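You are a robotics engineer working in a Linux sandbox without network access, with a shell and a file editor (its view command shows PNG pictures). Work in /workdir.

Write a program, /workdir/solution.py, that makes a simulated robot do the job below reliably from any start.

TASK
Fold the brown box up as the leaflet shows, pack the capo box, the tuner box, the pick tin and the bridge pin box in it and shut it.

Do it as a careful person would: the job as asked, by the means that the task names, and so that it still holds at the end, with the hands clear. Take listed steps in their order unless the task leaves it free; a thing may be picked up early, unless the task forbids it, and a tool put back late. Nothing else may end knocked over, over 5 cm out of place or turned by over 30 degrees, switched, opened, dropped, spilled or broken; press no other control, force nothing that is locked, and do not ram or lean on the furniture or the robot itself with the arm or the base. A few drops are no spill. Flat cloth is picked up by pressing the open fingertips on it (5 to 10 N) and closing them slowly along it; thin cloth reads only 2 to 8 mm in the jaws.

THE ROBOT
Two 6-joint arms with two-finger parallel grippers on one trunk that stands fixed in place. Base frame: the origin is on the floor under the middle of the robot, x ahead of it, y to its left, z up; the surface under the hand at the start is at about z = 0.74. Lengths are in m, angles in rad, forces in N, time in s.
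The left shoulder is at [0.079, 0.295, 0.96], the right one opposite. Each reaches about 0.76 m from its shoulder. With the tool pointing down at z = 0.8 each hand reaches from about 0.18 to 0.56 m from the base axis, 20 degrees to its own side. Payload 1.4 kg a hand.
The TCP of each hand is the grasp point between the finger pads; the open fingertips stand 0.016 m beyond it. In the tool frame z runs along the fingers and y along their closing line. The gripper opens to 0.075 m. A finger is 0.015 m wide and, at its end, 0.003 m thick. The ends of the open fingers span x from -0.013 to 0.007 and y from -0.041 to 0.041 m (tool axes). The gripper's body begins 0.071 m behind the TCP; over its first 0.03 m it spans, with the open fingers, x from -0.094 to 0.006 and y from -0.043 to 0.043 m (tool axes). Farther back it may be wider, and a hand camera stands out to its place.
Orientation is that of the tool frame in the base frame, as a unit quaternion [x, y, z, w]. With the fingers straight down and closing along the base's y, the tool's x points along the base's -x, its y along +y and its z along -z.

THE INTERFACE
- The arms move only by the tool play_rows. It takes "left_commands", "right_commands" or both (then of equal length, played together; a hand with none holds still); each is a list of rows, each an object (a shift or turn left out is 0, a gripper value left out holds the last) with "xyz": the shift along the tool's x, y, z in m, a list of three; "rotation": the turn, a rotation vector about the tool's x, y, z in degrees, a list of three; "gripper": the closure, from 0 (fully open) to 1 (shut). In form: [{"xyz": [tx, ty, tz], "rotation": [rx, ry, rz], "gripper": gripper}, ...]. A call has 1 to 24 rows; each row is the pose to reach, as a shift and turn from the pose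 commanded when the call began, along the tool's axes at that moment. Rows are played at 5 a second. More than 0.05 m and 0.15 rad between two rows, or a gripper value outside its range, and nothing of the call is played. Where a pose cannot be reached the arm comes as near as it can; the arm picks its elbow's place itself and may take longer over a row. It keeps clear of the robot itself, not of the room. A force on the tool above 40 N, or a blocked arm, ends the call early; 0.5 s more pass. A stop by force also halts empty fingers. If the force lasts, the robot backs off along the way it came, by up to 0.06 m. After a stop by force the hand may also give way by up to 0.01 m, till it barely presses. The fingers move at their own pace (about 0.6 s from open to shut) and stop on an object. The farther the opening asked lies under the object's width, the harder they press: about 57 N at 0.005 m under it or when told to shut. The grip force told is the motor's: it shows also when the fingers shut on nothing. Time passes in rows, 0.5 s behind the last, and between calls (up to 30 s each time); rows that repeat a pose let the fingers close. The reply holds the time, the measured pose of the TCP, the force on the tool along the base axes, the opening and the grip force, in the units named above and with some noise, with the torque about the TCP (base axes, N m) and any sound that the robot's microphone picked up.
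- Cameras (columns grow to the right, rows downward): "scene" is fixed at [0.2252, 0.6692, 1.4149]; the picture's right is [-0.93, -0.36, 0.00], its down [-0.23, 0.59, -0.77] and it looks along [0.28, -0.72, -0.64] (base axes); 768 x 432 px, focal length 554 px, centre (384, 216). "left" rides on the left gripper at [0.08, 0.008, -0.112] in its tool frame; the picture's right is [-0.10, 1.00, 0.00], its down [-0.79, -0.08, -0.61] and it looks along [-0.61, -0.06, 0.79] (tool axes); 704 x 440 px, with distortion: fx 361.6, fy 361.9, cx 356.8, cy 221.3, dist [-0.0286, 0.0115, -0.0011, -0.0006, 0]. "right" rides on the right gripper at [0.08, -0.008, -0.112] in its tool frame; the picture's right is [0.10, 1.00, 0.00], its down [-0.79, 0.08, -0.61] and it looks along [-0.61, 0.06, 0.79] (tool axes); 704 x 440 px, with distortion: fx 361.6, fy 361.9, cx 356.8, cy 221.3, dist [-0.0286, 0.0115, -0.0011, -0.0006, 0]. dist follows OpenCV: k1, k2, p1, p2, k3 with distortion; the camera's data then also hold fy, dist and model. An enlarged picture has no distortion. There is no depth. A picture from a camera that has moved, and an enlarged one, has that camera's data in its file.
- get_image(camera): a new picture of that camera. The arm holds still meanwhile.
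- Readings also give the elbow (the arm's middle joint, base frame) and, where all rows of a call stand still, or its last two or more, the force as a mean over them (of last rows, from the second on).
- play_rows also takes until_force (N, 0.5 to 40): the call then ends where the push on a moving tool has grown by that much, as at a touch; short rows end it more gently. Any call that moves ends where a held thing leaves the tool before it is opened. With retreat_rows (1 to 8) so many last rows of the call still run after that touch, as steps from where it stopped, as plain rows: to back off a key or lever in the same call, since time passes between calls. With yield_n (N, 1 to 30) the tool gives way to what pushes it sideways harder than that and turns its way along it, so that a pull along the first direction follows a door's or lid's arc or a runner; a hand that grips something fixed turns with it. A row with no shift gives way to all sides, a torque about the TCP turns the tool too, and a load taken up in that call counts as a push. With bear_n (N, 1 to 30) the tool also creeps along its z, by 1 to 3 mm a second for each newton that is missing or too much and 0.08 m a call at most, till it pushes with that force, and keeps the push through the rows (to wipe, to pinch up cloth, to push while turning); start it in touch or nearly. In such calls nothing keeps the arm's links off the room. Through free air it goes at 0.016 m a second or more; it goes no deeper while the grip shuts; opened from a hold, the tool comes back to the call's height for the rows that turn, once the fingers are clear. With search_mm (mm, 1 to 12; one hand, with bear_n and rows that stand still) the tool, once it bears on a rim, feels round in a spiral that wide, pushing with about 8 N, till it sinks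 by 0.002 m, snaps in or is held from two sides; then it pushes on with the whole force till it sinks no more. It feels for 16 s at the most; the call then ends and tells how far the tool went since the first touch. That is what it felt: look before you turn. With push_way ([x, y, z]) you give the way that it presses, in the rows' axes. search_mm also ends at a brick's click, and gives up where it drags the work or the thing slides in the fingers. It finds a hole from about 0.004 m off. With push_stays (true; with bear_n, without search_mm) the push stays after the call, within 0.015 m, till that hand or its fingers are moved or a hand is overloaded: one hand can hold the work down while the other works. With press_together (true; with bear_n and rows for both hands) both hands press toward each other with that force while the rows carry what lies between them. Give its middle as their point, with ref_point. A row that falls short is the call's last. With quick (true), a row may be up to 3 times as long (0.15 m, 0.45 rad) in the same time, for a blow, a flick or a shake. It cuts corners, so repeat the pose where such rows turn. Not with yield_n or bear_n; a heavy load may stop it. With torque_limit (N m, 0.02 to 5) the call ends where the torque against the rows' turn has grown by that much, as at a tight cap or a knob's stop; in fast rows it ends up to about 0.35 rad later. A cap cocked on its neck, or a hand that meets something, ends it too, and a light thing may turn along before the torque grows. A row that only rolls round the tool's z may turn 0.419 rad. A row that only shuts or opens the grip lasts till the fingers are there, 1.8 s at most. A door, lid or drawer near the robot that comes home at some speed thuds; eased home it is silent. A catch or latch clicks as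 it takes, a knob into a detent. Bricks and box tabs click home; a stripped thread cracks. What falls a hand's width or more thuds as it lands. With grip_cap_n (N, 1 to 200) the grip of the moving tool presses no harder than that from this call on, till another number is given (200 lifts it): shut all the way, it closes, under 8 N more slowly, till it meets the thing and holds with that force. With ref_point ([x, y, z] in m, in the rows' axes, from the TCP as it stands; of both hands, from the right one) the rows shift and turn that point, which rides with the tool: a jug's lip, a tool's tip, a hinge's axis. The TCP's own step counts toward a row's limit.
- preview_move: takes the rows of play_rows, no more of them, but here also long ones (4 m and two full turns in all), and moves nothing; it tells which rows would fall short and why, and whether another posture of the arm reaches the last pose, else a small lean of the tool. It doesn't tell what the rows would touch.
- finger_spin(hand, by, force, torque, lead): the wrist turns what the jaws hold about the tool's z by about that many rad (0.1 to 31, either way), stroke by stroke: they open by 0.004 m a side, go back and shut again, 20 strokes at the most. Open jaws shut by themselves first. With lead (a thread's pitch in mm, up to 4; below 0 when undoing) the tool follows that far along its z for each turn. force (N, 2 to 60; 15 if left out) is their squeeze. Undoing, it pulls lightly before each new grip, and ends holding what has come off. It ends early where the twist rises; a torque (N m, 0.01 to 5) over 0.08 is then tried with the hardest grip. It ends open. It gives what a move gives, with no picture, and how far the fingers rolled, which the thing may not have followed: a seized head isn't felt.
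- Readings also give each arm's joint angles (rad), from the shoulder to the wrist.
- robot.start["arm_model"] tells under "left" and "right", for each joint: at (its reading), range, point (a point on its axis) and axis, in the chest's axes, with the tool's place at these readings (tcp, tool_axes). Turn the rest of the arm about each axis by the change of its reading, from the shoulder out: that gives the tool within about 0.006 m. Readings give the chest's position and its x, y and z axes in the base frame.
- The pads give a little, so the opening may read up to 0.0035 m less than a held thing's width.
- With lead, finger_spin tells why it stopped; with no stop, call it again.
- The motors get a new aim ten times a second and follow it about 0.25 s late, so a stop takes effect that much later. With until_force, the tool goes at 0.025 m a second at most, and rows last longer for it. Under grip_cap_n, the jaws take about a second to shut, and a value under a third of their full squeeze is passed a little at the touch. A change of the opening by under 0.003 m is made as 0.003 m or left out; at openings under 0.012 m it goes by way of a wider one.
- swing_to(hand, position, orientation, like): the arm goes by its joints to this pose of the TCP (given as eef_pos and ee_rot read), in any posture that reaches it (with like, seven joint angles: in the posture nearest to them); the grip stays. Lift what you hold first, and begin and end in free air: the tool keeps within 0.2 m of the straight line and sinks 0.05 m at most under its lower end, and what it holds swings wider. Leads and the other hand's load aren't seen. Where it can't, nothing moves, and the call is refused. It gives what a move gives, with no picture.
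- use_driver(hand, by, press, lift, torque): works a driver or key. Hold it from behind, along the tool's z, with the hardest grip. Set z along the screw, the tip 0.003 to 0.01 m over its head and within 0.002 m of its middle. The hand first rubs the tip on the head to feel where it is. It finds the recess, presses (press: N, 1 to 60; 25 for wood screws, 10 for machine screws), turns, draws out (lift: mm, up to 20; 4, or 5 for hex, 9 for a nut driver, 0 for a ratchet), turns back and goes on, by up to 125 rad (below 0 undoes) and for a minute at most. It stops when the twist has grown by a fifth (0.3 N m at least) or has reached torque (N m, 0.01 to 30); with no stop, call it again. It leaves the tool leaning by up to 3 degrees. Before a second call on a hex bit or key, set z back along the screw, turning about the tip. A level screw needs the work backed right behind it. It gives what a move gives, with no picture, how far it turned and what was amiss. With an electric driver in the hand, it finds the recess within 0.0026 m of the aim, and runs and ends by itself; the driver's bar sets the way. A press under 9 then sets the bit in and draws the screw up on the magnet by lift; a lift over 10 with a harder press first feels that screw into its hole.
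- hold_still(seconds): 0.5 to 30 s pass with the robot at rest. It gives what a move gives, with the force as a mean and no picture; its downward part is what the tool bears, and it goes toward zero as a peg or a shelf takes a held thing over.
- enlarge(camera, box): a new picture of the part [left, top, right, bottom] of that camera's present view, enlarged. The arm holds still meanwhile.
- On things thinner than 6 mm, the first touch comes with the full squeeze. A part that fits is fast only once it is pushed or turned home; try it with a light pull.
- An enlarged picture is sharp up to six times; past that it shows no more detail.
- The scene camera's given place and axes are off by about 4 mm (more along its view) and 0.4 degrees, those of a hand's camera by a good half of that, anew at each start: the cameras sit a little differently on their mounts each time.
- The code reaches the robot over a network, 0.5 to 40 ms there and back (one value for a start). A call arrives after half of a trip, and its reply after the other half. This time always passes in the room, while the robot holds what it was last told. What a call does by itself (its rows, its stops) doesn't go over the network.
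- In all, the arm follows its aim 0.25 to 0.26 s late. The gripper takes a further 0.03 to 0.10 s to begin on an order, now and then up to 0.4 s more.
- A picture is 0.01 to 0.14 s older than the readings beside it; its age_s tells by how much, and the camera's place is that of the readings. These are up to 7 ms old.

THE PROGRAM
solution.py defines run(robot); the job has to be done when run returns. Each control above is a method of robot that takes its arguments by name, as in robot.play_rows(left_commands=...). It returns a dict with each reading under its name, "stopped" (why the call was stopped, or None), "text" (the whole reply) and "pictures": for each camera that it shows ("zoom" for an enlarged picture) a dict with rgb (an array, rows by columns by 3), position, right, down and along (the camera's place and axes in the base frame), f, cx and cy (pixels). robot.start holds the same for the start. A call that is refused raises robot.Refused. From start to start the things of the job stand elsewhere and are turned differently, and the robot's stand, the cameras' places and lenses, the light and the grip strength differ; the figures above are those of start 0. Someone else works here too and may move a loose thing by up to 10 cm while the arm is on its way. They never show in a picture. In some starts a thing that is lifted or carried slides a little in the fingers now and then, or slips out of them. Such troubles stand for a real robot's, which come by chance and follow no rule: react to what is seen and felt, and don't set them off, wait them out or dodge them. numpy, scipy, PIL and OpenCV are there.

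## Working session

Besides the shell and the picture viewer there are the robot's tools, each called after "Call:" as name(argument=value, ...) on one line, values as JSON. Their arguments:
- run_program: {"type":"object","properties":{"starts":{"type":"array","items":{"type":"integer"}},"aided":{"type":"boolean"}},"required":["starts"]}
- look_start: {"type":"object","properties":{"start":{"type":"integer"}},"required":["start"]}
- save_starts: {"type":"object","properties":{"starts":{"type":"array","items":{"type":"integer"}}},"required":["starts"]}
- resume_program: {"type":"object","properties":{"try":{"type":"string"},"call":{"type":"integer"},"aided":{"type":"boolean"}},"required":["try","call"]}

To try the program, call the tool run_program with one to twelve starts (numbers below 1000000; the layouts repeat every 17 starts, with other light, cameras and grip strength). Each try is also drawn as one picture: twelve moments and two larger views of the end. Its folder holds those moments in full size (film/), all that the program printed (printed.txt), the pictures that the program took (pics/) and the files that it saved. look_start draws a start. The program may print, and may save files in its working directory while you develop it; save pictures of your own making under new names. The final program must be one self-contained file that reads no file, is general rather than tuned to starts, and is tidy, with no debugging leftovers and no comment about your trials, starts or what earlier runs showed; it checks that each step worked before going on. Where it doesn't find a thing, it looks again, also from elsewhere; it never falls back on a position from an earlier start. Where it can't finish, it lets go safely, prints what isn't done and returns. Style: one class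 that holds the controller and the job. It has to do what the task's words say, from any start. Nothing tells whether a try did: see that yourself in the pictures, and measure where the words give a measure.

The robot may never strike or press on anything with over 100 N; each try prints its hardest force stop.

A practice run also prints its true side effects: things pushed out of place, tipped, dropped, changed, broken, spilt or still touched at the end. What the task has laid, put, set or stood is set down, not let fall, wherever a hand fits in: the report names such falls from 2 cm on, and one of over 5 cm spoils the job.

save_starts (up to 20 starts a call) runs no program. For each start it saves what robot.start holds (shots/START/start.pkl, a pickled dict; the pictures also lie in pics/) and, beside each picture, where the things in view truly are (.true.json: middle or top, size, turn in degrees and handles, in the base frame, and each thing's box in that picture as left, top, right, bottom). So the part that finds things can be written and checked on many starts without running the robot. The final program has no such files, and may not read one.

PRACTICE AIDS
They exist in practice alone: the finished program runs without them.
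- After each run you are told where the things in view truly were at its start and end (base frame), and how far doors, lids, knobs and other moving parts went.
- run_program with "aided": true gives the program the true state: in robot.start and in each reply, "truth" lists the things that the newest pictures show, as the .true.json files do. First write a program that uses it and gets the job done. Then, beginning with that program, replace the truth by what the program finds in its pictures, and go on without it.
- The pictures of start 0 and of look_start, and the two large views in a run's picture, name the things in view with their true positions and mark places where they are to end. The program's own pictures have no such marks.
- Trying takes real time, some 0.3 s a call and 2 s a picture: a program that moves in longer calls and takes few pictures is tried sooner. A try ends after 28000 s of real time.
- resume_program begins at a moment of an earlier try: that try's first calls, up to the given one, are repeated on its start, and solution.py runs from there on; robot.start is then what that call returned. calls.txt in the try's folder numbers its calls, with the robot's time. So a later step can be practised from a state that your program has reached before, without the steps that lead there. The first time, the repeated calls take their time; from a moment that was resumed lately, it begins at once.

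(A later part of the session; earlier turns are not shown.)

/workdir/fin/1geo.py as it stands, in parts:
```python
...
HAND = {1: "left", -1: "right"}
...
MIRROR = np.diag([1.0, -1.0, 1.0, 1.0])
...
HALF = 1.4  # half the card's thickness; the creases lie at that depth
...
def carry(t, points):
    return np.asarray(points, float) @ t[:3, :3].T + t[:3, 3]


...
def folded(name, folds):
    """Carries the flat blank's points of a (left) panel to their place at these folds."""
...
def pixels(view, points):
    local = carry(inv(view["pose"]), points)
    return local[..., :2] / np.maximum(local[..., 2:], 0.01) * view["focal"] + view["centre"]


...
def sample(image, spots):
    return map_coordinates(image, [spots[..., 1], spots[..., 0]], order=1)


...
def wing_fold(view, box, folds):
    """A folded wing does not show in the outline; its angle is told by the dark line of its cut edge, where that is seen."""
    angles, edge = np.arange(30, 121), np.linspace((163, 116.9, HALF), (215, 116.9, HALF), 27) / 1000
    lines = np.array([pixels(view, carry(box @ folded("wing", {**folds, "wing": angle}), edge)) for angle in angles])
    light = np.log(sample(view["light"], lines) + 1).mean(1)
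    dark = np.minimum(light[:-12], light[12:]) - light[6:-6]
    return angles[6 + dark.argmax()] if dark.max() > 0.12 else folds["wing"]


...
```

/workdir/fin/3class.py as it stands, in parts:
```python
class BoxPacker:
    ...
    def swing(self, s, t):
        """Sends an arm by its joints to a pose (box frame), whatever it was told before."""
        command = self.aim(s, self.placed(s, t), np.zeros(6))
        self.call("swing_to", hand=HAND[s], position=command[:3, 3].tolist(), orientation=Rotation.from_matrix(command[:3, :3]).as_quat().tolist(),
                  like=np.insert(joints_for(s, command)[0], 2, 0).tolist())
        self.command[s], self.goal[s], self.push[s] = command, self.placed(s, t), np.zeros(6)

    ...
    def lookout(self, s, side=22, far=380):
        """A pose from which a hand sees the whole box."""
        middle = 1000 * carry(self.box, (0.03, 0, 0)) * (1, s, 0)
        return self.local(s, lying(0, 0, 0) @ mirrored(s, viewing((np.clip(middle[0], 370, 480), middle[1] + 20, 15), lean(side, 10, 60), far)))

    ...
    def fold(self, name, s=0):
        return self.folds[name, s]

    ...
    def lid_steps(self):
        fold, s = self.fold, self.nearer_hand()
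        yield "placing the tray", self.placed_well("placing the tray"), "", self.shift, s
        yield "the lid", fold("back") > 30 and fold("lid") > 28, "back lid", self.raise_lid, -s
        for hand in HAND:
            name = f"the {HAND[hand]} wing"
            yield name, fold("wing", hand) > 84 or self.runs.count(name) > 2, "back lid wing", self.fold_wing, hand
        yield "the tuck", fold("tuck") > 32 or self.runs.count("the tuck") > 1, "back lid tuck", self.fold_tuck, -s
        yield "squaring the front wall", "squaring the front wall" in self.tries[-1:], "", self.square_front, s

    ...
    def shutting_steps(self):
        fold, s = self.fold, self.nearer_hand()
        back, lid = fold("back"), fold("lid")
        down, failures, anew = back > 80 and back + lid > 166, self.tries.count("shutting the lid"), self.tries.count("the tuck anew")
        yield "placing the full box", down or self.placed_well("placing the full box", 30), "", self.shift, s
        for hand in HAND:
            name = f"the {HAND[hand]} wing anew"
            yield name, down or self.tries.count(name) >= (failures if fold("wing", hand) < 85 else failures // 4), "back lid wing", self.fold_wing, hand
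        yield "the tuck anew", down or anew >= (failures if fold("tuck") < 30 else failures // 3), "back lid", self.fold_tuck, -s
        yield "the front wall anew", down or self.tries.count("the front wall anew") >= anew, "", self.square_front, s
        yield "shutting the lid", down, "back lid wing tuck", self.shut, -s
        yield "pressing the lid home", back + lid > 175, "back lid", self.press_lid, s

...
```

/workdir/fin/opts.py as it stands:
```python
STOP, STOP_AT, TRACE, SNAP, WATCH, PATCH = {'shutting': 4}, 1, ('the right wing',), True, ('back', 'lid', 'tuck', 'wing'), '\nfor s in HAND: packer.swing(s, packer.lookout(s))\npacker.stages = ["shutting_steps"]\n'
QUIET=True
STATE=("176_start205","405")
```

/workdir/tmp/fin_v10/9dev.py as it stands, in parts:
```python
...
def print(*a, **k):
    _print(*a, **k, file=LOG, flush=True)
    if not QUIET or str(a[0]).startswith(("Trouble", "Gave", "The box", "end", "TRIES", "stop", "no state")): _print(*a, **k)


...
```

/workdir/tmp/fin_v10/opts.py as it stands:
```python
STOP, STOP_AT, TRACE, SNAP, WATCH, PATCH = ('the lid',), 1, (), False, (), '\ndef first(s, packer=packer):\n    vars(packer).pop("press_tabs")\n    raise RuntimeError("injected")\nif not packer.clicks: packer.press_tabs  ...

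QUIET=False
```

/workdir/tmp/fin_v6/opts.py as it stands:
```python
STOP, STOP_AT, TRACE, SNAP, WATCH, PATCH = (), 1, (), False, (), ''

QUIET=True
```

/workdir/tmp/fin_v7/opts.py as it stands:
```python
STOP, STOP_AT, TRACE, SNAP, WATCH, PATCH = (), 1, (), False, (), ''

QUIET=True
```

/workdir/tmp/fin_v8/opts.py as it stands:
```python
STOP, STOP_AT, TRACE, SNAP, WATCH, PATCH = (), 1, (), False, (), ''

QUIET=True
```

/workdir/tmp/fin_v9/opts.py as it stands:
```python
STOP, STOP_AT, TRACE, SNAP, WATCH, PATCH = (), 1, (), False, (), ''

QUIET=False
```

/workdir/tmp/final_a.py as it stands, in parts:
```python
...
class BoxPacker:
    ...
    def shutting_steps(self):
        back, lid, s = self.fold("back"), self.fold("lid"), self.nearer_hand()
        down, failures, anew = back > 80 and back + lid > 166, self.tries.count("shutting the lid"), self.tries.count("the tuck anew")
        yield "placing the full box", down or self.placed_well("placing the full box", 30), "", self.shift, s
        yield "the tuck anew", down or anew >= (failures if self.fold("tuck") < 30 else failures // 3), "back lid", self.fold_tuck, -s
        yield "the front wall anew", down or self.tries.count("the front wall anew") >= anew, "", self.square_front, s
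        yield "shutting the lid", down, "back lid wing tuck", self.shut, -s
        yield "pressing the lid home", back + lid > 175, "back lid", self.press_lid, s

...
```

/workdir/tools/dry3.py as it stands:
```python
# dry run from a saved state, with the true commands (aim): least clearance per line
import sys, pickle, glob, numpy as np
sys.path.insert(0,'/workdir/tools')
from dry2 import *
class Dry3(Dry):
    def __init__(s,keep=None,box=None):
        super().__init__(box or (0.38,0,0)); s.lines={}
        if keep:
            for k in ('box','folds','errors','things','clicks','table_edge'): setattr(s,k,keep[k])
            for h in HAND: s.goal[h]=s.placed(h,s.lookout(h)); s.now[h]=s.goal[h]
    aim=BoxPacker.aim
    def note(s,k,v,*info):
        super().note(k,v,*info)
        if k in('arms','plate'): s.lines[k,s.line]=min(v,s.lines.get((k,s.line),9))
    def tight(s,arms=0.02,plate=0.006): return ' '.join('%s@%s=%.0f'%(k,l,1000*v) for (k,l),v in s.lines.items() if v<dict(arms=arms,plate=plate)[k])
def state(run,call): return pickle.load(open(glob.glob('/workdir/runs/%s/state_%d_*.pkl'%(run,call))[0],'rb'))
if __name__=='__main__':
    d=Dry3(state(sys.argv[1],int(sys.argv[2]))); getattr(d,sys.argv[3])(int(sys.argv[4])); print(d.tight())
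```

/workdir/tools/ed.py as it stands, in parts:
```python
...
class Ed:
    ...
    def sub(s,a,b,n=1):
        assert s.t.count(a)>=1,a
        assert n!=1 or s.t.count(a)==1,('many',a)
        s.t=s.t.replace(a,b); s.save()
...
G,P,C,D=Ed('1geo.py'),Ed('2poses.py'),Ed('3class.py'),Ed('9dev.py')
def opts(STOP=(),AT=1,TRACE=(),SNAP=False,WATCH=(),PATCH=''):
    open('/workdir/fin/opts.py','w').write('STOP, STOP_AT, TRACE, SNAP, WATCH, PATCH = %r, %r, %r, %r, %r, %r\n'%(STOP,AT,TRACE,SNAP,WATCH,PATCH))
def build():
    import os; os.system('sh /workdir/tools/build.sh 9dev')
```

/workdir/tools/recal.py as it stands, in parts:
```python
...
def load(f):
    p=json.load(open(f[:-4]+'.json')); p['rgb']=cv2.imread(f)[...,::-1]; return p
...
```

```bash
cd /workdir && cut -c1-170 runs/179_start205/log.txt | head -60
```

```text
  look[407] t=663 box 395 -4 -2 off -2 -7 0 top=62(84) back=40 lid=42 Rwing=97(73) 642/669
== shutting the lid +1
Trouble with shutting the lid: the lid does not come down
  look[427] t=692 box 404 -6 -3 off -3 -7 -0 top=62(84) back=52(49) lid=47(50) tuck=58(50) Lwing=96(89) Rwing=74 671/725
== the right wing anew -1
  travel:807 c431 t=696 box 407 1 z741 yaw -3 tilt 0 Rwing=72 Lwing=89 tuck=50 lid=50 back=49
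         l tip [ 73.  88. 173.] err [-3.  0. -0.] gap 29.8 | r tip [ 36. 121. 102.] err [-2. -2. -1.] gap 39.5
  fold_wing:1244 c432 t=697 box 410 -7 z741 yaw -7 tilt 0 Rwing=72 Lwing=89 tuck=54 lid=55 back=43
         l tip [ 81.  62. 147.] err [1. 5. 4.] gap 29.8 | r tip [ 37. 121. 103.] err [-1. -2.  0.] gap 39.5
  fold_wing:1247 c440 t=703 box 400 -20 z742 yaw -2 tilt 0 Rwing=72 Lwing=73 lid=70 back=30
         l tip [ 83.  56. 143.] err [ 2. -1.  0.] gap 2.1 | r tip [ 37. 122. 103.] err [-1. -1.  0.] gap 39.5
  fold_wing:1253 c442 t=705 box 400 -20 z742 yaw -3 tilt 0 Rwing=82 Lwing=73 lid=67 back=31
         l tip [ 82.  57. 145.] err [ 2. -0.  2.] gap 2.1 | r tip [ 85. 112. 110.] err [4. 4. 0.] gap 33.6
  fold_wing:1256 c449 t=711 box 400 -19 z742 yaw -3 tilt 0 Rwing=123 Lwing=73 lid=67 back=32
         l tip [ 82.  55. 146.] err [ 1. -2.  4.] gap 2.1 | r tip [ 73.  79. 109.] err [-9. -8. -0.] gap 33.4
   >> call 451 t=712.5 stopped: stopped in row 3 (right hand): the held thing left the tool; the commanded pose is now the measured one
  fold_wing:1256 c452 t=713 box 397 -25 z743 yaw -5 tilt 1 lid=64 Rwing=74 Lwing=73 back=35
         l tip [ 80.  46. 148.] err [ -0. -11.   6.] gap 2.1 | r tip [ 75.  48. 119.] err [ -6. -26.  10.] gap 28.3
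  fold_wing:1256 c454 t=715 box 396 -25 z742 yaw -5 tilt 1 lid=64 Lwing=73 Rwing=74 back=35
         l tip [ 80.  45. 148.] err [ -1. -12.   6.] gap 2.1 | r tip [ 78.  43. 124.] err [  0. -17.  16.] gap 22.2
  fold_wing:1256 c456 t=716 box 396 -24 z742 yaw -5 tilt 1 lid=64 Lwing=73 Rwing=74 back=34
         l tip [ 80.  46. 148.] err [ -1. -11.   6.] gap 2.1 | r tip [ 81.  44. 122.] err [ 3. -8. 13.] gap 19.4
  fold_wing:1256 c458 t=718 box 397 -23 z742 yaw -5 tilt 1 lid=65 Lwing=73 Rwing=74 back=34
         l tip [ 81.  48. 148.] err [ 0. -9.  5.] gap 2.1 | r tip [ 85.  46. 121.] err [ 5. -6. 12.] gap 13.3
  fold_wing:1257 c460 t=720 box 398 -21 z741 yaw -4 tilt 0 Rwing=74 Lwing=73 lid=66 back=33
         l tip [ 81.  50. 146.] err [ 0. -7.  4.] gap 2.1 | r tip [ 67. 123. 105.] err [ 2. -2. -2.] gap 59.9
  fold_wing:1258 c462 t=722 box 398 -21 z741 yaw -4 tilt 0 Rwing=74 Lwing=73 lid=50 tuck=16 back=41
         l tip [ 77.  86. 170.] err [ 1. -2. -3.] gap 30.0 | r tip [ 67. 123. 105.] err [ 2. -2. -2.] gap 59.9
  look[463] t=725 box 397 -28 -4 off -1 -7 -0 top=61(84) back=45(41) lid=45(50) tuck=58(16) Lwing=77(73) Rwing=76 559/622
== placing the full box -1
  look[472] t=738 box 391 -31 -3 off -2 -6 -0 top=60(84) tuck=58(16) 612/688
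== the left wing anew +1
  look[497] t=768 box 391 -24 -3 off -3 -7 0 top=60(84) back=47(45) lid=43(46) tuck=58(16) Lwing=97(94) Rwing=75 602/678
== placing the full box -1
  look[506] t=781 box 385 -24 -1 off -2 -6 -1 top=60(84) tuck=57(16) 607/681
== shutting the lid +1
Trouble with shutting the lid: the lid does not come down
  look[528] t=811 box 393 -26 -2 off -2 -7 -1 top=60(83) back=53(50) lid=46(50) tuck=19 Lwing=94 Rwing=73 641/646
== the right wing anew -1
  travel:807 c532 t=814 box 395 -19 z741 yaw -1 tilt 0 Rwing=73 Lwing=94 tuck=18 lid=50 back=50
         l tip [ 69.  88. 172.] err [-5.  0. -1.] gap 29.6 | r tip [ 35. 122. 100.] err [-1. -0. -3.] gap 39.5
  fold_wing:1244 c533 t=815 box 395 -19 z741 yaw -1 tilt 0 Lwing=94 Rwing=73 tuck=18 lid=50 back=50
         l tip [ 75.  57. 146.] err [-3. -0.  3.] gap 29.6 | r tip [ 37. 121. 104.] err [ 1. -1.  2.] gap 39.5
  fold_wing:1247 c541 t=821 box 396 -19 z742 yaw -1 tilt 0 Lwing=94 Rwing=73 tuck=2 lid=50 back=50
         l tip [ 79.  57. 142.] err [ 0.  0. -1.] gap 2.1 | r tip [ 37. 121. 104.] err [ 1. -1.  1.] gap 39.5
  fold_wing:1253 c543 t=824 box 396 -18 z742 yaw -1 tilt 0 Rwing=73 Lwing=94 tuck=2 lid=49 back=50
         l tip [ 78.  57. 143.] err [0. 0. 0.] gap 2.1 | r tip [ 77. 106. 110.] err [-3. -2.  1.] gap 33.6
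  fold_wing:1256 c547 t=826 box 396 -19 z742 yaw -1 tilt 1 Rwing=104 Lwing=94 tuck=2 lid=49 back=50
         l tip [ 78.  56. 143.] err [-1. -1.  1.] gap 2.1 | r tip [ 74.  80. 111.] err [-6. -7.  2.] gap 33.6
  fold_wing:1256 c549 t=828 box 396 -33 z745 yaw -3 tilt 2 Rwing=138 lid=48 Lwing=94 tuck=2 back=52
         l tip [ 77.  43. 147.] err [ -1. -14.   4.] gap 2.1 | r tip [ 69.  52. 117.] err [ -9. -22.   7.] gap 28.1
  fold_wing:1256 c551 t=829 box 396 -35 z746 yaw -3 tilt 2 Rwing=150 lid=47 Lwing=94 tuck=2 back=52
         l tip [ 76.  42. 147.] err [ -2. -15.   5.] gap 2.1 | r tip [ 70.  46. 119.] err [ -5. -14.  10.] gap 21.9
  fold_wing:1256 c553 t=830 box 398 -31 z746 yaw -2 tilt 2 Rwing=154 lid=47 Lwing=94 tuck=2 back=52
         l tip [ 79.  47. 147.] err [  0. -10.   4.] gap 2.1 | r tip [ 75.  43. 119.] err [-1. -9. 10.] gap 19.4
   >> call 555 t=831.9 stopped: stopped in row 4 (right hand): the held thing left the tool; the commanded pose is now the measured one
  fold_wing:1256 c556 t=833 box 397 -29 z745 yaw -2 tilt 2 Rwing=164 lid=46 Lwing=94 tuck=2 back=53
         l tip [ 79.  50. 147.] err [ 1. -7.  4.] gap 2.1 | r tip [ 78.  43. 118.] err [-0. -9.  8.] gap 13.1
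  fold_wing:1257 c558 t=835 box 397 -24 z743 yaw -2 tilt 1 Rwing=92 Lwing=94 tuck=2 lid=46 back=53
         l tip [ 79.  53. 145.] err [ 0. -4.  2.] gap 2.1 | r tip [ 66. 125. 106.] err [ 3. -0. -1.] gap 60.2
```

```bash
cd /workdir && cat > tmp/wing2.py <<'E'
import sys; sys.path.insert(0,'/workdir/tools')
from relook import *
D=pickle.load(open('/workdir/tmp/wingset.pkl','rb')); E=[]
angles, edge = np.arange(30, 121), np.linspace((163, 116.9, HALF), (215, 116.9, HALF), 27) / 1000
for d in D:
    for s,v in zip((1,-1),d['views']):
        T=d['truth'][s]
        if T is None or T<85: continue
        f={'back':d['folds']['back',0],'lid':d['folds']['lid',0]}; box=d['box']@(MIRROR if s<0 else np.eye(4))
        lines = np.array([pixels(v, carry(box @ folded("wing", {**f, "wing": a}), edge)) for a in angles])
        light = np.log(sample(v["light"].astype(np.float32), lines) + 1).mean(1)
        dark = np.minimum(light[:-12], light[12:]) - light[6:-6]
        E.append((dark[angles[6:-6]<80].max(), dark.max(), angles[6+dark.argmax()], 'wing' in d['step']))
E=np.array(E); print(len(E), np.sort(E[:,0])[-8:].round(3)); print(E[E[:,2]<86].round(3)); print(np.percentile(E[E[:,3]>0,1],[0,5,25,50]))
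E
python3 tmp/wing2.py
```

```text
276 [0.1 0.1 0.1 0.1 0.1 0.1 0.1 0.1]
[[ 0.   0.2 85.   0. ]
 [ 0.   0.  56.   0. ]
 [ 0.   0.1 85.   0. ]
 [ 0.   0.  53.   0. ]
 [ 0.   0.  55.   0. ]
 [ 0.   0.  85.   0. ]]
[0.1 0.1 0.1 0.2]
```

```bash
cd /workdir && sed -i 's/^E=np.array(E);/np.set_printoptions(precision=3); E=np.array(E);/' tmp/wing2.py && python3 tmp/wing2.py | head -12; python3 - <<'E'
import sys; sys.path.insert(0,'/workdir/tools')
from ed import *
G.sub('if dark.max() > 0.12 else','if dark.max() > 0.09 else')
C.sub('''            yield name, down or self.tries.count(name) >= (failures if fold("wing", hand) < 85 else failures // 4), "back lid wing", self.fold_wing, hand
''','''            due = failures // 4 if fold("wing", hand) > 84 else failures
            yield name, down or self.tries.count(name) >= due, "back lid wing tuck", self.fold_wing, hand
''')
opts(STOP={'squaring':1},WATCH=('back','lid','tuck','wing'),PATCH='''
for s in HAND: packer.swing(s, packer.lookout(s))
''')
open('/workdir/fin/opts.py','a').write('QUIET=False\nSTATE=("176_start205","248")\n')
build()
E
```

```text
276 [0.072 0.073 0.074 0.075 0.075 0.076 0.078 0.079]
[[ 0.019  0.157 85.     0.   ]
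 [ 0.01   0.01  56.     0.   ]
 [ 0.024  0.081 85.     0.   ]
 [ 0.024  0.024 53.     0.   ]
 [ 0.026  0.026 55.     0.   ]
 [ 0.036  0.044 85.     0.   ]]
[0.053 0.069 0.13  0.175]
```

Call:
resume_program(try="175_start205", call=259, aided=true)

```text
start 205: the program ran to its end; ended at 513 s after 42 calls; force stops 0; side effects: none; picture: runs/180_start205/film.png
truly, at the start (base frame, m): brown box middle [0.463, 0.014, 0.741], turned -99.0 degrees; capo box middle [0.413, 0.232, 0.749], turned -27.0 degrees; brown box inside top [0.465, 0.013, 0.743], turned -99.0 degrees; tuner box middle [0.37, -0.255, 0.749], turned 92.0 degrees; pick tin middle [0.612, 0.182, 0.748], turned -154.0 degrees; bridge pin box middle [0.57, -0.189, 0.748], turned -2.0 degrees; brown box right front ear middle [0.353, -0.08, 0.741], turned to -0.0 degrees (shut 90.0, open 0.0); brown box left front ear middle [0.386, 0.136, 0.741], turned to -0.0 degrees (shut 90.0, open 0.0); brown box inner wall middle [0.321, 0.035, 0.741], turned to 0.0 degrees (shut 90.0, open 0.0); brown box right side middle [0.447, -0.094, 0.741], turned to 0.0 degrees (shut 90.0, open 0.0); brown box wall top middle [0.347, 0.031, 0.741], turned to -0.0 degrees (shut 90.0, open 0.0); brown box front wall middle [0.372, 0.027, 0.741], turned to -0.0 degrees (shut 90.0, open 0.0); brown box left side middle [0.479, 0.122, 0.741], turned to 0.0 degrees (shut 90.0, open 0.0); brown box right back ear middle [0.537, -0.108, 0.741], turned to 0.0 degrees (shut 90.0, open 0.0); power lead middle [0.352, -0.362, 0.743]; power plug middle [0.46, -0.341, 0.746], turned -90.0 degrees
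truly, at the end (base frame, m): brown box middle [0.404, -0.004, 0.741], turned -90.0 degrees; capo box middle [0.339, 0.241, 0.749], turned -30.0 degrees; brown box inside top [0.406, -0.004, 0.743], turned -90.0 degrees; tuner box middle [0.37, -0.255, 0.749], turned 92.0 degrees; pick tin middle [0.612, 0.182, 0.748], turned -154.0 degrees; bridge pin box middle [0.57, -0.189, 0.748], turned -2.0 degrees; brown box left lid wing middle [0.496, 0.078, 0.84], turned to 88.2 degrees (shut 90.0, open 0.0); brown box right lid wing middle [0.495, -0.086, 0.84], turned to 90.4 degrees (shut 90.0, open 0.0); brown box left side middle [0.405, 0.083, 0.764], turned to 89.2 degrees (shut 90.0, open 0.0); brown box right side middle [0.404, -0.091, 0.764], turned to 88.7 degrees (shut 90.0, open 0.0); brown box left front ear middle [0.339, 0.055, 0.764], turned to 89.6 degrees (shut 90.0, open 0.0); brown box right front ear middle [0.338, -0.062, 0.765], turned to 89.6 degrees (shut 90.0, open 0.0); brown box lid flap middle [0.504, -0.004, 0.912], turned to 49.5 degrees (shut 90.0, open 0.0); brown box wall top middle [0.338, -0.003, 0.788], turned to 73.3 degrees (shut 90.0, open 0.0); brown box left back ear middle [0.472, 0.057, 0.764], turned to 85.6 degrees (shut 90.0, open 0.0); brown box inner wall middle [0.342, -0.003, 0.766], turned to 105.4 degrees (shut 90.0, open 0.0)
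truly, parts that move: brown box right front ear turns from 90 (shut) to 0 (open) degrees: -0 at the start, -0 to 90 on the way, 89.6 at the end; brown box left front ear turns from 90 (shut) to 0 (open) degrees: -0 at the start, -0 to 90 on the way, 89.6 at the end; brown box inner wall turns from 90 (shut) to 0 (open) degrees: 0 at the start, 0 to 105.7 on the way, 105.4 at the end; brown box right side turns from 90 (shut) to 0 (open) degrees: 0 at the start, 0 to 88.8 on the way, 88.7 at the end; brown box wall top turns from 90 (shut) to 0 (open) degrees: -0 at the start, -0 to 76 on the way, 73.3 at the end; brown box front wall turns from 90 (shut) to 0 (open) degrees: -0 at the start, -0 to 90.5 on the way, 89.6 at the end; brown box left side turns from 90 (shut) to 0 (open) degrees: 0 at the start, 0 to 89.3 on the way, 89.2 at the end; brown box right back ear turns from 90 (shut) to 0 (open) degrees: 0 at the start, 0 to 85.7 on the way, 85.2 at the end
  look[250] t=460 box 392 -3 -1 off -3 -7 -1 back=45 lid=45 Lwing=95(89) Rwing=73 659/684
== the right wing -1
  look[275] t=490 box 396 -10 0 off -2 -6 -1 back=46(44) lid=44(46) Lwing=94(88) Rwing=92 659/681
== the tuck +1
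  look[287] t=513 box 402 -10 -1 off -2 -6 -1 back=44 lid=42 tuck=50 660/687
stop before squaring the front wall
end c290 t=513 box 404 -4 z741 yaw 0 tilt 0 Lwing=88 Rwing=90 tuck=50
TRIES {'the right wing': 2} troubles ()
```

```bash
cd /workdir && for f in runs/1{46,49,50,57,66,79}_start*/log.txt; do a=$(grep "look\[" $f | tail -1 | grep -o " back=[0-9()]* lid=[0-9()]*"); b=$(grep "^end" $f | grep -o " \(back\|lid\)=[0-9]*" | sort | tr -d '\n'); echo "$a |$b"; done | sort | uniq -c | sort -k3 | head -60; tail -8 runs/179_start205/log.txt | cut -c1-170
```

```text
      2  |
      1  | back=2
      1  back=14 lid=42 |
      1  back=89 lid=87 | back=87 lid=88
      1  back=89(87) lid=90 | back=87 lid=92
      1  back=90(88) lid=90 | back=88 lid=92
      2  back=89 lid=90 | back=88 lid=92
      1  back=89 lid=90(92) | back=88 lid=92
      2  back=90(88) lid=90(92) | back=88 lid=92
      1  back=90(87) lid=90(93) | back=87 lid=93
      2  back=89 lid=90(93) | back=88 lid=93
      1  back=89(87) lid=91 | back=87 lid=92
      3  back=88 lid=91 | back=87 lid=92
      3  back=89 lid=91 | back=87 lid=92
      1  back=89 lid=91 | back=88 lid=91
      2  back=88 lid=91 | back=88 lid=91
      8  back=88 lid=91 | back=88 lid=92
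      8  back=89 lid=91 | back=88 lid=92
      3  back=88 lid=91 | back=88 lid=93
      5  back=89 lid=91 | back=88 lid=93
      1  back=89 lid=91(93) | back=87 lid=93
      1  back=89 lid=91(93) | back=88 lid=93
      1  back=90(88) lid=91(94) | back=88 lid=94
      2  back=89 lid=91(94) | back=88 lid=94
      2  back=88 lid=92 | back=88 lid=92
      3  back=88 lid=92 | back=88 lid=93
      1  back=88 lid=92 | back=88 lid=94
      1  back=88 lid=92(94) | back=88 lid=94
  look[573] t=862 box 397 -31 -3 off -2 -7 -1 top=57(81) back=52(50) lid=42(44) 651/671
== the front wall anew -1
  look[584] t=883 box 397 -32 -3 off -3 -8 -1 top=57(84) 654/668
== shutting the lid -1
  look[614] t=922 box 394 -30 -4 off -2 -6 -0 top=56(84) back=89 lid=87 tuck=87(90) Lwing=93 Rwing=93 624/627
The box is folded, packed and shut.
end c617 t=922 box 396 -24 z741 yaw -4 tilt 0 Lwing=93 Rwing=91 lid=88 tuck=90 back=87
TRIES {'packing the pick tin': 2, 'shutting the lid': 3, 'the right wing anew': 2, 'placing the full box': 2} troubles ('shutting the lid', 'shutting the lid')
```

```bash
cd /workdir && python3 - <<'E'
import sys; sys.path.insert(0,'/workdir/tools')
from ed import *
C.sub('''back + lid > 175, "back lid", self.press_lid''','''back + lid > (175 if self.runs.count("pressing the lid home") > 1 else 177.5), "back lid", self.press_lid''')
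opts(); open('/workdir/fin/opts.py','a').write('QUIET=True\n')
E
sh tools/build.sh && cp solution.py tmp/final_b.py && cp -r fin tmp/fin_v11 && diff tmp/final_a.py solution.py
```

```text
472a473,481
> def wing_fold(view, box, folds):
>     """A folded wing does not show in the outline; its angle is told by the dark line of its cut edge, where that is seen."""
>     angles, edge = np.arange(30, 121), np.linspace((163, 116.9, HALF), (215, 116.9, HALF), 27) / 1000
>     lines = np.array([pixels(view, carry(box @ folded("wing", {**folds, "wing": angle}), edge)) for angle in angles])
>     light = np.log(sample(view["light"], lines) + 1).mean(1)
>     dark = np.minimum(light[:-12], light[12:]) - light[6:-6]
>     return angles[6 + dark.argmax()] if dark.max() > 0.09 else folds["wing"]
> 
> 
974a984,986
>                 for s, view in zip(HAND, views):
>                     if "wing" in self.worked and self.fold("wing", s) > 30 and self.fold("back") < 70:
>                         self.expect(s, wing=wing_fold(view, box @ (MIRROR if s < 0 else np.eye(4)), self.lid_folds(wing=self.fold("wing", s))))
1284a1297,1300
>         if self.miss(s)[2] > 8:
>             self.move(s, [to(push=(-5, 0, -6))], rest=2)
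>         if self.miss(s)[2] > 8:
>             raise RuntimeError("the lid does not come down")
1541c1557,1558
<         back, lid, s = self.fold("back"), self.fold("lid"), self.nearer_hand()
---
>         fold, s = self.fold, self.nearer_hand()
>         back, lid = fold("back"), fold("lid")
1544c1561,1565
<         yield "the tuck anew", down or anew >= (failures if self.fold("tuck") < 30 else failures // 3), "back lid", self.fold_tuck, -s
---
>         for hand in HAND:
>             name = f"the {HAND[hand]} wing anew"
>             due = failures // 4 if fold("wing", hand) > 84 else failures
>             yield name, down or self.tries.count(name) >= due, "back lid wing tuck", self.fold_wing, hand
>         yield "the tuck anew", down or anew >= (failures if fold("tuck") < 30 else failures // 3), "back lid", self.fold_tuck, -s
1547c1568
<         yield "pressing the lid home", back + lid > 175, "back lid", self.press_lid, s
---
>         yield "pressing the lid home", back + lid > (175 if self.runs.count("pressing the lid home") > 1 else 177.5), "back lid", self.press_lid, s
```

Call:
run_program(starts=[213,214,215,216,217,218,219,220,221,222,223,224])

```text
start 213: the program ran to its end; ended at 686 s after 435 calls; force stops 0; side effects: none; picture: runs/181_start213/film.png
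truly, at the start (base frame, m): brown box middle [0.429, -0.022, 0.741], turned -71.0 degrees; capo box middle [0.341, 0.178, 0.749], turned 91.0 degrees; brown box inside top [0.43, -0.021, 0.743], turned -71.0 degrees; tuner box middle [0.573, -0.189, 0.749], turned -138.0 degrees; pick tin middle [0.458, 0.199, 0.748], turned 88.0 degrees; bridge pin box middle [0.299, -0.22, 0.748], turned -154.0 degrees; brown box right front ear middle [0.375, -0.156, 0.741], turned to -0.0 degrees (shut 90.0, open 0.0); brown box right side middle [0.464, -0.125, 0.741], turned to 0.0 degrees (shut 90.0, open 0.0); brown box wall top middle [0.317, -0.06, 0.741], turned to -0.0 degrees (shut 90.0, open 0.0); brown box front wall middle [0.342, -0.052, 0.741], turned to -0.0 degrees (shut 90.0, open 0.0); brown box inner wall middle [0.293, -0.068, 0.741], turned to 0.0 degrees (shut 90.0, open 0.0); power lead middle [0.352, -0.362, 0.743]; care case middle [0.387, 0.517, 0.756], turned -90.0 degrees; power plug middle [0.46, -0.341, 0.746], turned -90.0 degrees; brown box right back ear middle [0.55, -0.096, 0.741], turned to 0.0 degrees (shut 90.0, open 0.0); brown box left front ear middle [0.304, 0.051, 0.741], turned to -0.0 degrees (shut 90.0, open 0.0)
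truly, at the end (base frame, m): brown box middle [0.389, -0.019, 0.741], turned -89.0 degrees; brown box right lid wing middle [0.396, -0.101, 0.771], turned to 89.5 degrees (shut 90.0, open 0.0); brown box right side middle [0.392, -0.106, 0.764], turned to 89.1 degrees (shut 90.0, open 0.0); brown box left lid wing middle [0.391, 0.063, 0.771], turned to 90.5 degrees (shut 90.0, open 0.0); brown box left side middle [0.387, 0.068, 0.764], turned to 89.0 degrees (shut 90.0, open 0.0); brown box right front ear middle [0.325, -0.079, 0.764], turned to 89.6 degrees (shut 90.0, open 0.0); brown box left front ear middle [0.322, 0.037, 0.764], turned to 89.6 degrees (shut 90.0, open 0.0); brown box wall top middle [0.323, -0.021, 0.787], turned to 83.9 degrees (shut 90.0, open 0.0); brown box lid middle [0.397, -0.019, 0.787], turned to 92.0 degrees (shut 90.0, open 0.0); brown box lid flap middle [0.332, -0.021, 0.77], turned to 87.4 degrees (shut 90.0, open 0.0); brown box inner wall middle [0.327, -0.021, 0.765], turned to 95.1 degrees (shut 90.0, open 0.0); brown box front wall middle [0.32, -0.021, 0.764], turned to 89.4 degrees (shut 90.0, open 0.0); brown box back wall middle [0.46, -0.018, 0.764], turned to 87.1 degrees (shut 90.0, open 0.0); power lead middle [0.352, -0.362, 0.743]; power plug middle [0.46, -0.341, 0.746], turned -90.0 degrees; power plug middle [0.46, -0.383, 0.746], turned -90.0 degrees
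truly, parts that move: brown box right front ear turns from 90 (shut) to 0 (open) degrees: -0 at the start, -69.4 to 160.8 on the way, 89.6 at the end; brown box right side turns from 90 (shut) to 0 (open) degrees: 0 at the start, 0 to 158.7 on the way, 89.1 at the end; brown box wall top turns from 90 (shut) to 0 (open) degrees: -0 at the start, -1.1 to 85.6 on the way, 83.9 at the end; brown box front wall turns from 90 (shut) to 0 (open) degrees: -0 at the start, -5.3 to 90.7 on the way, 89.4 at the end; brown box inner wall turns from 90 (shut) to 0 (open) degrees: 0 at the start, -1.3 to 131.3 on the way, 95.1 at the end; brown box right back ear turns from 90 (shut) to 0 (open) degrees: 0 at the start, -69.4 to 167.5 on the way, 89.3 at the end; brown box left front ear turns from 90 (shut) to 0 (open) degrees: -0 at the start, -77.1 to 163.7 on the way, 89.6 at the end; brown box left side turns from 90 (shut) to 0 (open) degrees: 0 at the start, 0 to 160.4 on the way, 89 at the end
The box is folded, packed and shut.

start 214: the program ran to its end; ended at 687 s after 439 calls; force stops 0; side effects: none; picture: runs/181_start214/film.png
truly, at the start (base frame, m): brown box middle [0.343, -0.073, 0.741], turned -74.0 degrees; capo box middle [0.481, 0.219, 0.749], turned 140.0 degrees; brown box inside top [0.344, -0.073, 0.743], turned -74.0 degrees; tuner box middle [0.532, -0.276, 0.749], turned -126.0 degrees; pick tin middle [0.328, 0.165, 0.748], turned 83.0 degrees; bridge pin box middle [0.356, -0.279, 0.748], turned 49.0 degrees; brown box right side middle [0.373, -0.178, 0.741], turned to 0.0 degrees (shut 90.0, open 0.0); brown box left side middle [0.313, 0.032, 0.741], turned to 0.0 degrees (shut 90.0, open 0.0); brown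 box right front ear middle [0.282, -0.204, 0.741], turned to -0.0 degrees (shut 90.0, open 0.0); brown box left back ear middle [0.401, 0.056, 0.741], turned to 0.0 degrees (shut 90.0, open 0.0); brown box right back ear middle [0.46, -0.153, 0.741], turned to 0.0 degrees (shut 90.0, open 0.0); brown box front wall middle [0.255, -0.098, 0.741], turned to -0.0 degrees (shut 90.0, open 0.0); brown box left front ear middle [0.222, 0.006, 0.741], turned to -0.0 degrees (shut 90.0, open 0.0); brown box wall top middle [0.23, -0.106, 0.741], turned to -0.0 degrees (shut 90.0, open 0.0); brown box left lid wing middle [0.49, 0.071, 0.741], turned to 0.0 degrees (shut 90.0, open 0.0); brown box inner wall middle [0.205, -0.113, 0.741], turned to 0.0 degrees (shut 90.0, open 0.0)
truly, at the end (base frame, m): brown box middle [0.393, -0.041, 0.741], turned -91.0 degrees; brown box right lid wing middle [0.395, -0.123, 0.77], turned to 88.4 degrees (shut 90.0, open 0.0); brown box right side middle [0.391, -0.128, 0.764], turned to 89.4 degrees (shut 90.0, open 0.0); brown box left lid wing middle [0.399, 0.042, 0.77], turned to 87.4 degrees (shut 90.0, open 0.0); brown box left side middle [0.395, 0.046, 0.764], turned to 89.1 degrees (shut 90.0, open 0.0); brown box right front ear middle [0.326, -0.097, 0.764], turned to 89.6 degrees (shut 90.0, open 0.0); brown box left front ear middle [0.329, 0.019, 0.764], turned to 89.6 degrees (shut 90.0, open 0.0); brown box wall top middle [0.327, -0.039, 0.787], turned to 82.8 degrees (shut 90.0, open 0.0); brown box lid middle [0.4, -0.041, 0.787], turned to 92.4 degrees (shut 90.0, open 0.0); brown box lid flap middle [0.335, -0.039, 0.769], turned to 87.0 degrees (shut 90.0, open 0.0); brown box inner wall middle [0.331, -0.039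, 0.765], turned to 96.2 degrees (shut 90.0, open 0.0); brown box front wall middle [0.324, -0.039, 0.764], turned to 89.4 degrees (shut 90.0, open 0.0); brown box back wall middle [0.463, -0.043, 0.764], turned to 87.1 degrees (shut 90.0, open 0.0); power plug middle [0.36, -0.391, 0.746], turned -90.0 degrees; fret brush middle [0.442, 0.317, 0.76], turned -6.0 degrees; power plug middle [0.36, -0.433, 0.746], turned -90.0 degrees
truly, parts that move: brown box right side turns from 90 (shut) to 0 (open) degrees: 0 at the start, 0 to 158.8 on the way, 89.4 at the end; brown box left side turns from 90 (shut) to 0 (open) degrees: 0 at the start, 0 to 159.5 on the way, 89.1 at the end; brown box right front ear turns from 90 (shut) to 0 (open) degrees: -0 at the start, -70.4 to 161.6 on the way, 89.6 at the end; brown box left back ear turns from 90 (shut) to 0 (open) degrees: 0 at the start, -73.6 to 171.2 on the way, 89.4 at the end; brown box right back ear turns from 90 (shut) to 0 (open) degrees: 0 at the start, -70.4 to 166.8 on the way, 89.3 at the end; brown box front wall turns from 90 (shut) to 0 (open) degrees: -0 at the start, -6 to 90.6 on the way, 89.4 at the end; brown box left front ear turns from 90 (shut) to 0 (open) degrees: -0 at the start, -74.2 to 158.3 on the way, 89.6 at the end; brown box wall top turns from 90 (shut) to 0 (open) degrees: -0 at the start, -1.1 to 84.2 on the way, 82.8 at the end
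The box is folded, packed and shut.

start 215: the program ran to its end; ended at 691 s after 443 calls; force stops 0; side effects: none; picture: runs/181_start215/film.png
truly, at the start (base frame, m): brown box middle [0.366, -0.052, 0.741], turned -80.0 degrees; capo box middle [0.281, 0.149, 0.749], turned 98.0 degrees; brown box inside top [0.367, -0.051, 0.743], turned -80.0 degrees; tuner box middle [0.563, -0.176, 0.749], turned 177.0 degrees; pick tin middle [0.574, 0.168, 0.748], turned 11.0 degrees; bridge pin box middle [0.342, -0.324, 0.748], turned 126.0 degrees; brown box right side middle [0.385, -0.159, 0.741], turned to 0.0 degrees (shut 90.0, open 0.0); brown box right front ear middle [0.292, -0.175, 0.741], turned to -0.0 degrees (shut 90.0, open 0.0); brown box right back ear middle [0.474, -0.143, 0.741], turned to 0.0 degrees (shut 90.0, open 0.0); care case middle [0.287, 0.467, 0.756], turned -90.0 degrees; brown box front wall middle [0.275, -0.067, 0.741], turned to -0.0 degrees (shut 90.0, open 0.0); brown box wall top middle [0.25, -0.072, 0.741], turned to -0.0 degrees (shut 90.0, open 0.0); brown box inner wall middle [0.225, -0.076, 0.741], turned to 0.0 degrees (shut 90.0, open 0.0); brown box back wall middle [0.456, -0.036, 0.741], turned to -0.0 degrees (shut 90.0, open 0.0); wax pot middle [0.437, 0.407, 0.765], turned -90.0 degrees; power plug middle [0.36, -0.391, 0.746], turned -90.0 degrees
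truly, at the end (base frame, m): brown box middle [0.391, -0.032, 0.741], turned -88.0 degrees; brown box left lid wing middle [0.393, 0.051, 0.77], turned to 88.1 degrees (shut 90.0, open 0.0); brown box right lid wing middle [0.398, -0.113, 0.77], turned to 90.0 degrees (shut 90.0, open 0.0); brown box right side middle [0.394, -0.118, 0.764], turned to 89.3 degrees (shut 90.0, open 0.0); brown box left side middle [0.389, 0.055, 0.764], turned to 89.1 degrees (shut 90.0, open 0.0); brown box right front ear middle [0.327, -0.092, 0.764], turned to 89.6 degrees (shut 90.0, open 0.0); brown box left front ear middle [0.324, 0.025, 0.764], turned to 89.6 degrees (shut 90.0, open 0.0); brown box wall top middle [0.325, -0.033, 0.787], turned to 84.5 degrees (shut 90.0, open 0.0); brown box lid middle [0.398, -0.031, 0.787], turned to 92.6 degrees (shut 90.0, open 0.0); brown box lid flap middle [0.334, -0.033, 0.769], turned to 86.9 degrees (shut 90.0, open 0.0); brown box inner wall middle [0.329, -0.033, 0.765], turned to 94.6 degrees (shut 90.0, open 0.0); brown box front wall middle [0.322, -0.034, 0.764], turned to 89.4 degrees (shut 90.0, open 0.0); brown box back wall middle [0.461, -0.03, 0.764], turned to 87.1 degrees (shut 90.0, open 0.0); fret brush middle [0.442, 0.317, 0.76], turned -6.0 degrees; power plug middle [0.36, -0.391, 0.746], turned -90.0 degrees; graphite bottle middle [0.512, 0.297, 0.769], turned -90.0 degrees
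truly, parts that move: brown box right side turns from 90 (shut) to 0 (open) degrees: 0 at the start, 0 to 160.8 on the way, 89.3 at the end; brown box right front ear turns from 90 (shut) to 0 (open) degrees: -0 at the start, -78.3 to 159.1 on the way, 89.6 at the end; brown box right back ear turns from 90 (shut) to 0 (open) degrees: 0 at the start, -78.3 to 168.5 on the way, 89.3 at the end; brown box front wall turns from 90 (shut) to 0 (open) degrees: -0 at the start, -4.6 to 90.7 on the way, 89.4 at the end; brown box wall top turns from 90 (shut) to 0 (open) degrees: -0 at the start, -1.2 to 86.3 on the way, 84.5 at the end; brown box inner wall turns from 90 (shut) to 0 (open) degrees: 0 at the start, -1.5 to 129.7 on the way, 94.6 at the end; brown box back wall turns from 90 (shut) to 0 (open) degrees: -0 at the start, -0.2 to 90.6 on the way, 87.1 at the end; brown box right lid wing turns from 90 (shut) to 0 (open) degrees: 0 at the start, -0.4 to 164.6 on the way, 90 at the end
The box is folded, packed and shut.

start 216: the program ran to its end; ended at 739 s after 464 calls; force stops 0; side effects: none; picture: runs/181_start216/film.png
truly, at the start (base frame, m): brown box middle [0.356, -0.105, 0.741], turned -104.0 degrees; capo box middle [0.281, 0.127, 0.749], turned 48.0 degrees; brown box inside top [0.357, -0.106, 0.743], turned -104.0 degrees; tuner box middle [0.546, -0.325, 0.749], turned -154.0 degrees; pick tin middle [0.37, 0.141, 0.748], turned 20.0 degrees; bridge pin box middle [0.361, -0.372, 0.748], turned -145.0 degrees; brown box left front ear middle [0.292, 0.024, 0.741], turned to -0.0 degrees (shut 90.0, open 0.0); brown box left side middle [0.383, 0.0, 0.741], turned to 0.0 degrees (shut 90.0, open 0.0);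 brown box wall top middle [0.242, -0.076, 0.741], turned to -0.0 degrees (shut 90.0, open 0.0); brown box inner wall middle [0.217, -0.07, 0.741], turned to 0.0 degrees (shut 90.0, open 0.0); brown box front wall middle [0.267, -0.082, 0.741], turned to -0.0 degrees (shut 90.0, open 0.0); brown box right side middle [0.328, -0.211, 0.741], turned to 0.0 degrees (shut 90.0, open 0.0); brown box right back ear middle [0.417, -0.234, 0.741], turned to 0.0 degrees (shut 90.0, open 0.0); brown box right front ear middle [0.237, -0.187, 0.741], turned to -0.0 degrees (shut 90.0, open 0.0); brown box left back ear middle [0.471, -0.023, 0.741], turned to 0.0 degrees (shut 90.0, open 0.0); brown box back wall middle [0.445, -0.128, 0.741], turned to -0.0 degrees (shut 90.0, open 0.0)
truly, at the end (base frame, m): brown box middle [0.385, -0.039, 0.741], turned -90.0 degrees; brown box right lid wing middle [0.389, -0.121, 0.769], turned to 90.4 degrees (shut 90.0, open 0.0); brown box right side middle [0.384, -0.125, 0.764], turned to 89.6 degrees (shut 90.0, open 0.0); brown box left lid wing middle [0.39, 0.043, 0.769], turned to 90.2 degrees (shut 90.0, open 0.0); brown box left side middle [0.385, 0.048, 0.764], turned to 90.2 degrees (shut 90.0, open 0.0); brown box right front ear middle [0.319, -0.096, 0.764], turned to 89.6 degrees (shut 90.0, open 0.0); brown box left front ear middle [0.319, 0.02, 0.764], turned to 89.6 degrees (shut 90.0, open 0.0); brown box wall top middle [0.319, -0.038, 0.787], turned to 84.0 degrees (shut 90.0, open 0.0); brown box lid middle [0.392, -0.039, 0.786], turned to 93.3 degrees (shut 90.0, open 0.0); brown box lid flap middle [0.327, -0.038, 0.767], turned to 86.2 degrees (shut 90.0, open 0.0); brown box inner wall middle [0.323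, -0.038, 0.765], turned to 95.1 degrees (shut 90.0, open 0.0); brown box front wall middle [0.316, -0.038, 0.764], turned to 89.4 degrees (shut 90.0, open 0.0); brown box back wall middle [0.455, -0.039, 0.764], turned to 87.2 degrees (shut 90.0, open 0.0); fret brush middle [0.492, 0.267, 0.76], turned -6.0 degrees; graphite bottle middle [0.562, 0.247, 0.769], turned -90.0 degrees; wax pot middle [0.487, 0.357, 0.765], turned -90.0 degrees
truly, parts that move: brown box left front ear turns from 90 (shut) to 0 (open) degrees: -0 at the start, -77.7 to 164.6 on the way, 89.6 at the end; brown box left side turns from 90 (shut) to 0 (open) degrees: 0 at the start, 0 to 160.6 on the way, 90.2 at the end; brown box wall top turns from 90 (shut) to 0 (open) degrees: -0 at the start, -0.8 to 85.7 on the way, 84 at the end; brown box inner wall turns from 90 (shut) to 0 (open) degrees: 0 at the start, -1.1 to 135.3 on the way, 95.1 at the end; brown box front wall turns from 90 (shut) to 0 (open) degrees: -0 at the start, -5.1 to 90.7 on the way, 89.4 at the end; brown box right side turns from 90 (shut) to 0 (open) degrees: 0 at the start, 0 to 160.6 on the way, 89.6 at the end; brown box right back ear turns from 90 (shut) to 0 (open) degrees: 0 at the start, -77.7 to 167.8 on the way, 89.4 at the end; brown box right front ear turns from 90 (shut) to 0 (open) degrees: -0 at the start, -77.7 to 162.4 on the way, 89.6 at the end
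Trouble with packing the bridge pin box: the bridge pin box is not between the fingers
The box is folded, packed and shut.

start 217: the program ran to its end; ended at 762 s after 470 calls; force stops 0; side effects: none; picture: runs/181_start217/film.png
truly, at the start (base frame, m): brown box middle [0.42, -0.018, 0.741], turned -93.0 degrees; capo box middle [0.454, 0.197, 0.749], turned -116.0 degrees; brown box inside top [0.422, -0.018, 0.743], turned -93.0 degrees; tuner box middle [0.366, -0.22, 0.749], turned -70.0 degrees; pick tin middle [0.272, 0.278, 0.748], turned -90.0 degrees; bridge pin box middle [0.573, -0.241, 0.748], turned 158.0 degrees; brown box right front ear middle [0.32, -0.121, 0.741], turned to -0.0 degrees (shut 90.0, open 0.0); brown box right side middle [0.414, -0.127, 0.741], turned to 0.0 degrees (shut 90.0, open 0.0); brown box left front ear middle [0.332, 0.097, 0.741], turned to -0.0 degrees (shut 90.0, open 0.0); brown box left side middle [0.427, 0.091, 0.741], turned to 0.0 degrees (shut 90.0, open 0.0); brown box right back ear middle [0.505, -0.132, 0.741], turned to 0.0 degrees (shut 90.0, open 0.0); brown box wall top middle [0.303, -0.011, 0.741], turned to -0.0 degrees (shut 90.0, open 0.0); brown box front wall middle [0.329, -0.012, 0.741], turned to -0.0 degrees (shut 90.0, open 0.0); brown box inner wall middle [0.277, -0.009, 0.741], turned to 0.0 degrees (shut 90.0, open 0.0); power plug middle [0.41, -0.341, 0.746], turned -90.0 degrees; power lead middle [0.302, -0.362, 0.743]
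truly, at the end (base frame, m): brown box middle [0.385, -0.025, 0.741], turned -91.0 degrees; brown box right lid wing middle [0.387, -0.108, 0.77], turned to 88.4 degrees (shut 90.0, open 0.0); brown box left lid wing middle [0.391, 0.057, 0.77], turned to 88.3 degrees (shut 90.0, open 0.0); brown box right side middle [0.383, -0.112, 0.764], turned to 89.6 degrees (shut 90.0, open 0.0); brown box left side middle [0.387, 0.062, 0.764], turned to 89.1 degrees (shut 90.0, open 0.0); brown box right front ear middle [0.317, -0.082, 0.764], turned to 89.6 degrees (shut 90.0, open 0.0); brown box left front ear middle [0.32, 0.035, 0.764], turned to 89.6 degrees (shut 90.0, open 0.0); brown box wall top middle [0.319, -0.023, 0.787], turned to 82.8 degrees (shut 90.0, open 0.0); brown box lid middle [0.392, -0.025, 0.787], turned to 92.6 degrees (shut 90.0, open 0.0); brown box lid flap middle [0.327, -0.024, 0.769], turned to 86.8 degrees (shut 90.0, open 0.0); brown box inner wall middle [0.322, -0.024, 0.765], turned to 96.2 degrees (shut 90.0, open 0.0); brown box front wall middle [0.315, -0.023, 0.764], turned to 89.4 degrees (shut 90.0, open 0.0); brown box back wall middle [0.455, -0.027, 0.764], turned to 87.1 degrees (shut 90.0, open 0.0); power lead middle [0.302, -0.362, 0.743]; power plug middle [0.41, -0.383, 0.746], turned -90.0 degrees; patch plug middle [0.42, -0.429, 0.747], turned -90.0 degrees
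truly, parts that move: brown box right front ear turns from 90 (shut) to 0 (open) degrees: -0 at the start, -76.8 to 158.8 on the way, 89.6 at the end; brown box right side turns from 90 (shut) to 0 (open) degrees: 0 at the start, 0 to 160.3 on the way, 89.6 at the end; brown box left front ear turns from 90 (shut) to 0 (open) degrees: -0 at the start, -77.1 to 160.5 on the way, 89.6 at the end; brown box left side turns from 90 (shut) to 0 (open) degrees: 0 at the start, 0 to 160.5 on the way, 89.1 at the end; brown box right back ear turns from 90 (shut) to 0 (open) degrees: 0 at the start, -76.8 to 170.4 on the way, 89.3 at the end; brown box wall top turns from 90 (shut) to 0 (open) degrees: -0 at the start, -0.8 to 84.4 on the way, 82.8 at the end; brown box front wall turns from 90 (shut) to 0 (open) degrees: -0 at the start, -6.3 to 90.7 on the way, 89.4 at the end; brown box inner wall turns from 90 (shut) to 0 (open) degrees: 0 at the start, -1.4 to 130 on the way, 96.2 at the end
Trouble with packing the capo box: stopped in row 17 (left hand): the held thing left the tool; the commanded pose is now the measured one
The box is folded, packed and shut.

start 218: the program ran to its end; ended at 710 s after 443 calls; force stops 0; side effects: none; picture: runs/181_start218/film.png
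truly, at the start (base frame, m): brown box middle [0.381, -0.081, 0.741], turned -95.0 degrees; capo box middle [0.286, 0.107, 0.749], turned 12.0 degrees; brown box inside top [0.382, -0.081, 0.743], turned -95.0 degrees; tuner box middle [0.384, -0.309, 0.749], turned -147.0 degrees; pick tin middle [0.459, 0.148, 0.748], turned 17.0 degrees; bridge pin box middle [0.586, -0.276, 0.748], turned 151.0 degrees; brown box right side middle [0.372, -0.19, 0.741], turned to 0.0 degrees (shut 90.0, open 0.0); brown box left front ear middle [0.295, 0.035, 0.741], turned to -0.0 degrees (shut 90.0, open 0.0); brown box right front ear middle [0.278, -0.182, 0.741], turned to -0.0 degrees (shut 90.0, open 0.0); brown box left side middle [0.389, 0.028, 0.741], turned to 0.0 degrees (shut 90.0, open 0.0); brown box right back ear middle [0.463, -0.197, 0.741], turned to 0.0 degrees (shut 90.0, open 0.0); brown box front wall middle [0.289, -0.073, 0.741], turned to -0.0 degrees (shut 90.0, open 0.0); brown box wall top middle [0.263, -0.071, 0.741], turned to -0.0 degrees (shut 90.0, open 0.0); brown box inner wall middle [0.238, -0.069, 0.741], turned to 0.0 degrees (shut 90.0, open 0.0); brown box back wall middle [0.472, -0.088, 0.741], turned to -0.0 degrees (shut 90.0, open 0.0); brown box left back ear middle [0.48, 0.021, 0.741], turned to 0.0 degrees (shut 90.0, open 0.0)
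truly, at the end (base frame, m): brown box middle [0.389, -0.03, 0.741], turned -89.0 degrees; brown box right lid wing middle [0.395, -0.112, 0.771], turned to 90.5 degrees (shut 90.0, open 0.0); brown box right side middle [0.391, -0.117, 0.764], turned to 89.6 degrees (shut 90.0, open 0.0); brown box left lid wing middle [0.392, 0.052, 0.771], turned to 89.5 degrees (shut 90.0, open 0.0); brown box left side middle [0.387, 0.057, 0.764], turned to 89.0 degrees (shut 90.0, open 0.0); brown box right front ear middle [0.324, -0.09, 0.764], turned to 89.6 degrees (shut 90.0, open 0.0); brown box left front ear middle [0.322, 0.027, 0.765], turned to 89.6 degrees (shut 90.0, open 0.0); brown box wall top middle [0.323, -0.031, 0.787], turned to 83.0 degrees (shut 90.0, open 0.0); brown box lid middle [0.396, -0.03, 0.788], turned to 91.7 degrees (shut 90.0, open 0.0); brown box lid flap middle [0.331, -0.031, 0.771], turned to 87.6 degrees (shut 90.0, open 0.0); brown box inner wall middle [0.327, -0.031, 0.765], turned to 96.0 degrees (shut 90.0, open 0.0); brown box front wall middle [0.32, -0.032, 0.764], turned to 89.4 degrees (shut 90.0, open 0.0); brown box back wall middle [0.459, -0.029, 0.764], turned to 87.1 degrees (shut 90.0, open 0.0); power plug middle [0.41, -0.391, 0.746], turned -90.0 degrees; fret brush middle [0.492, 0.317, 0.76], turned -6.0 degrees; power lead middle [0.302, -0.412, 0.743]
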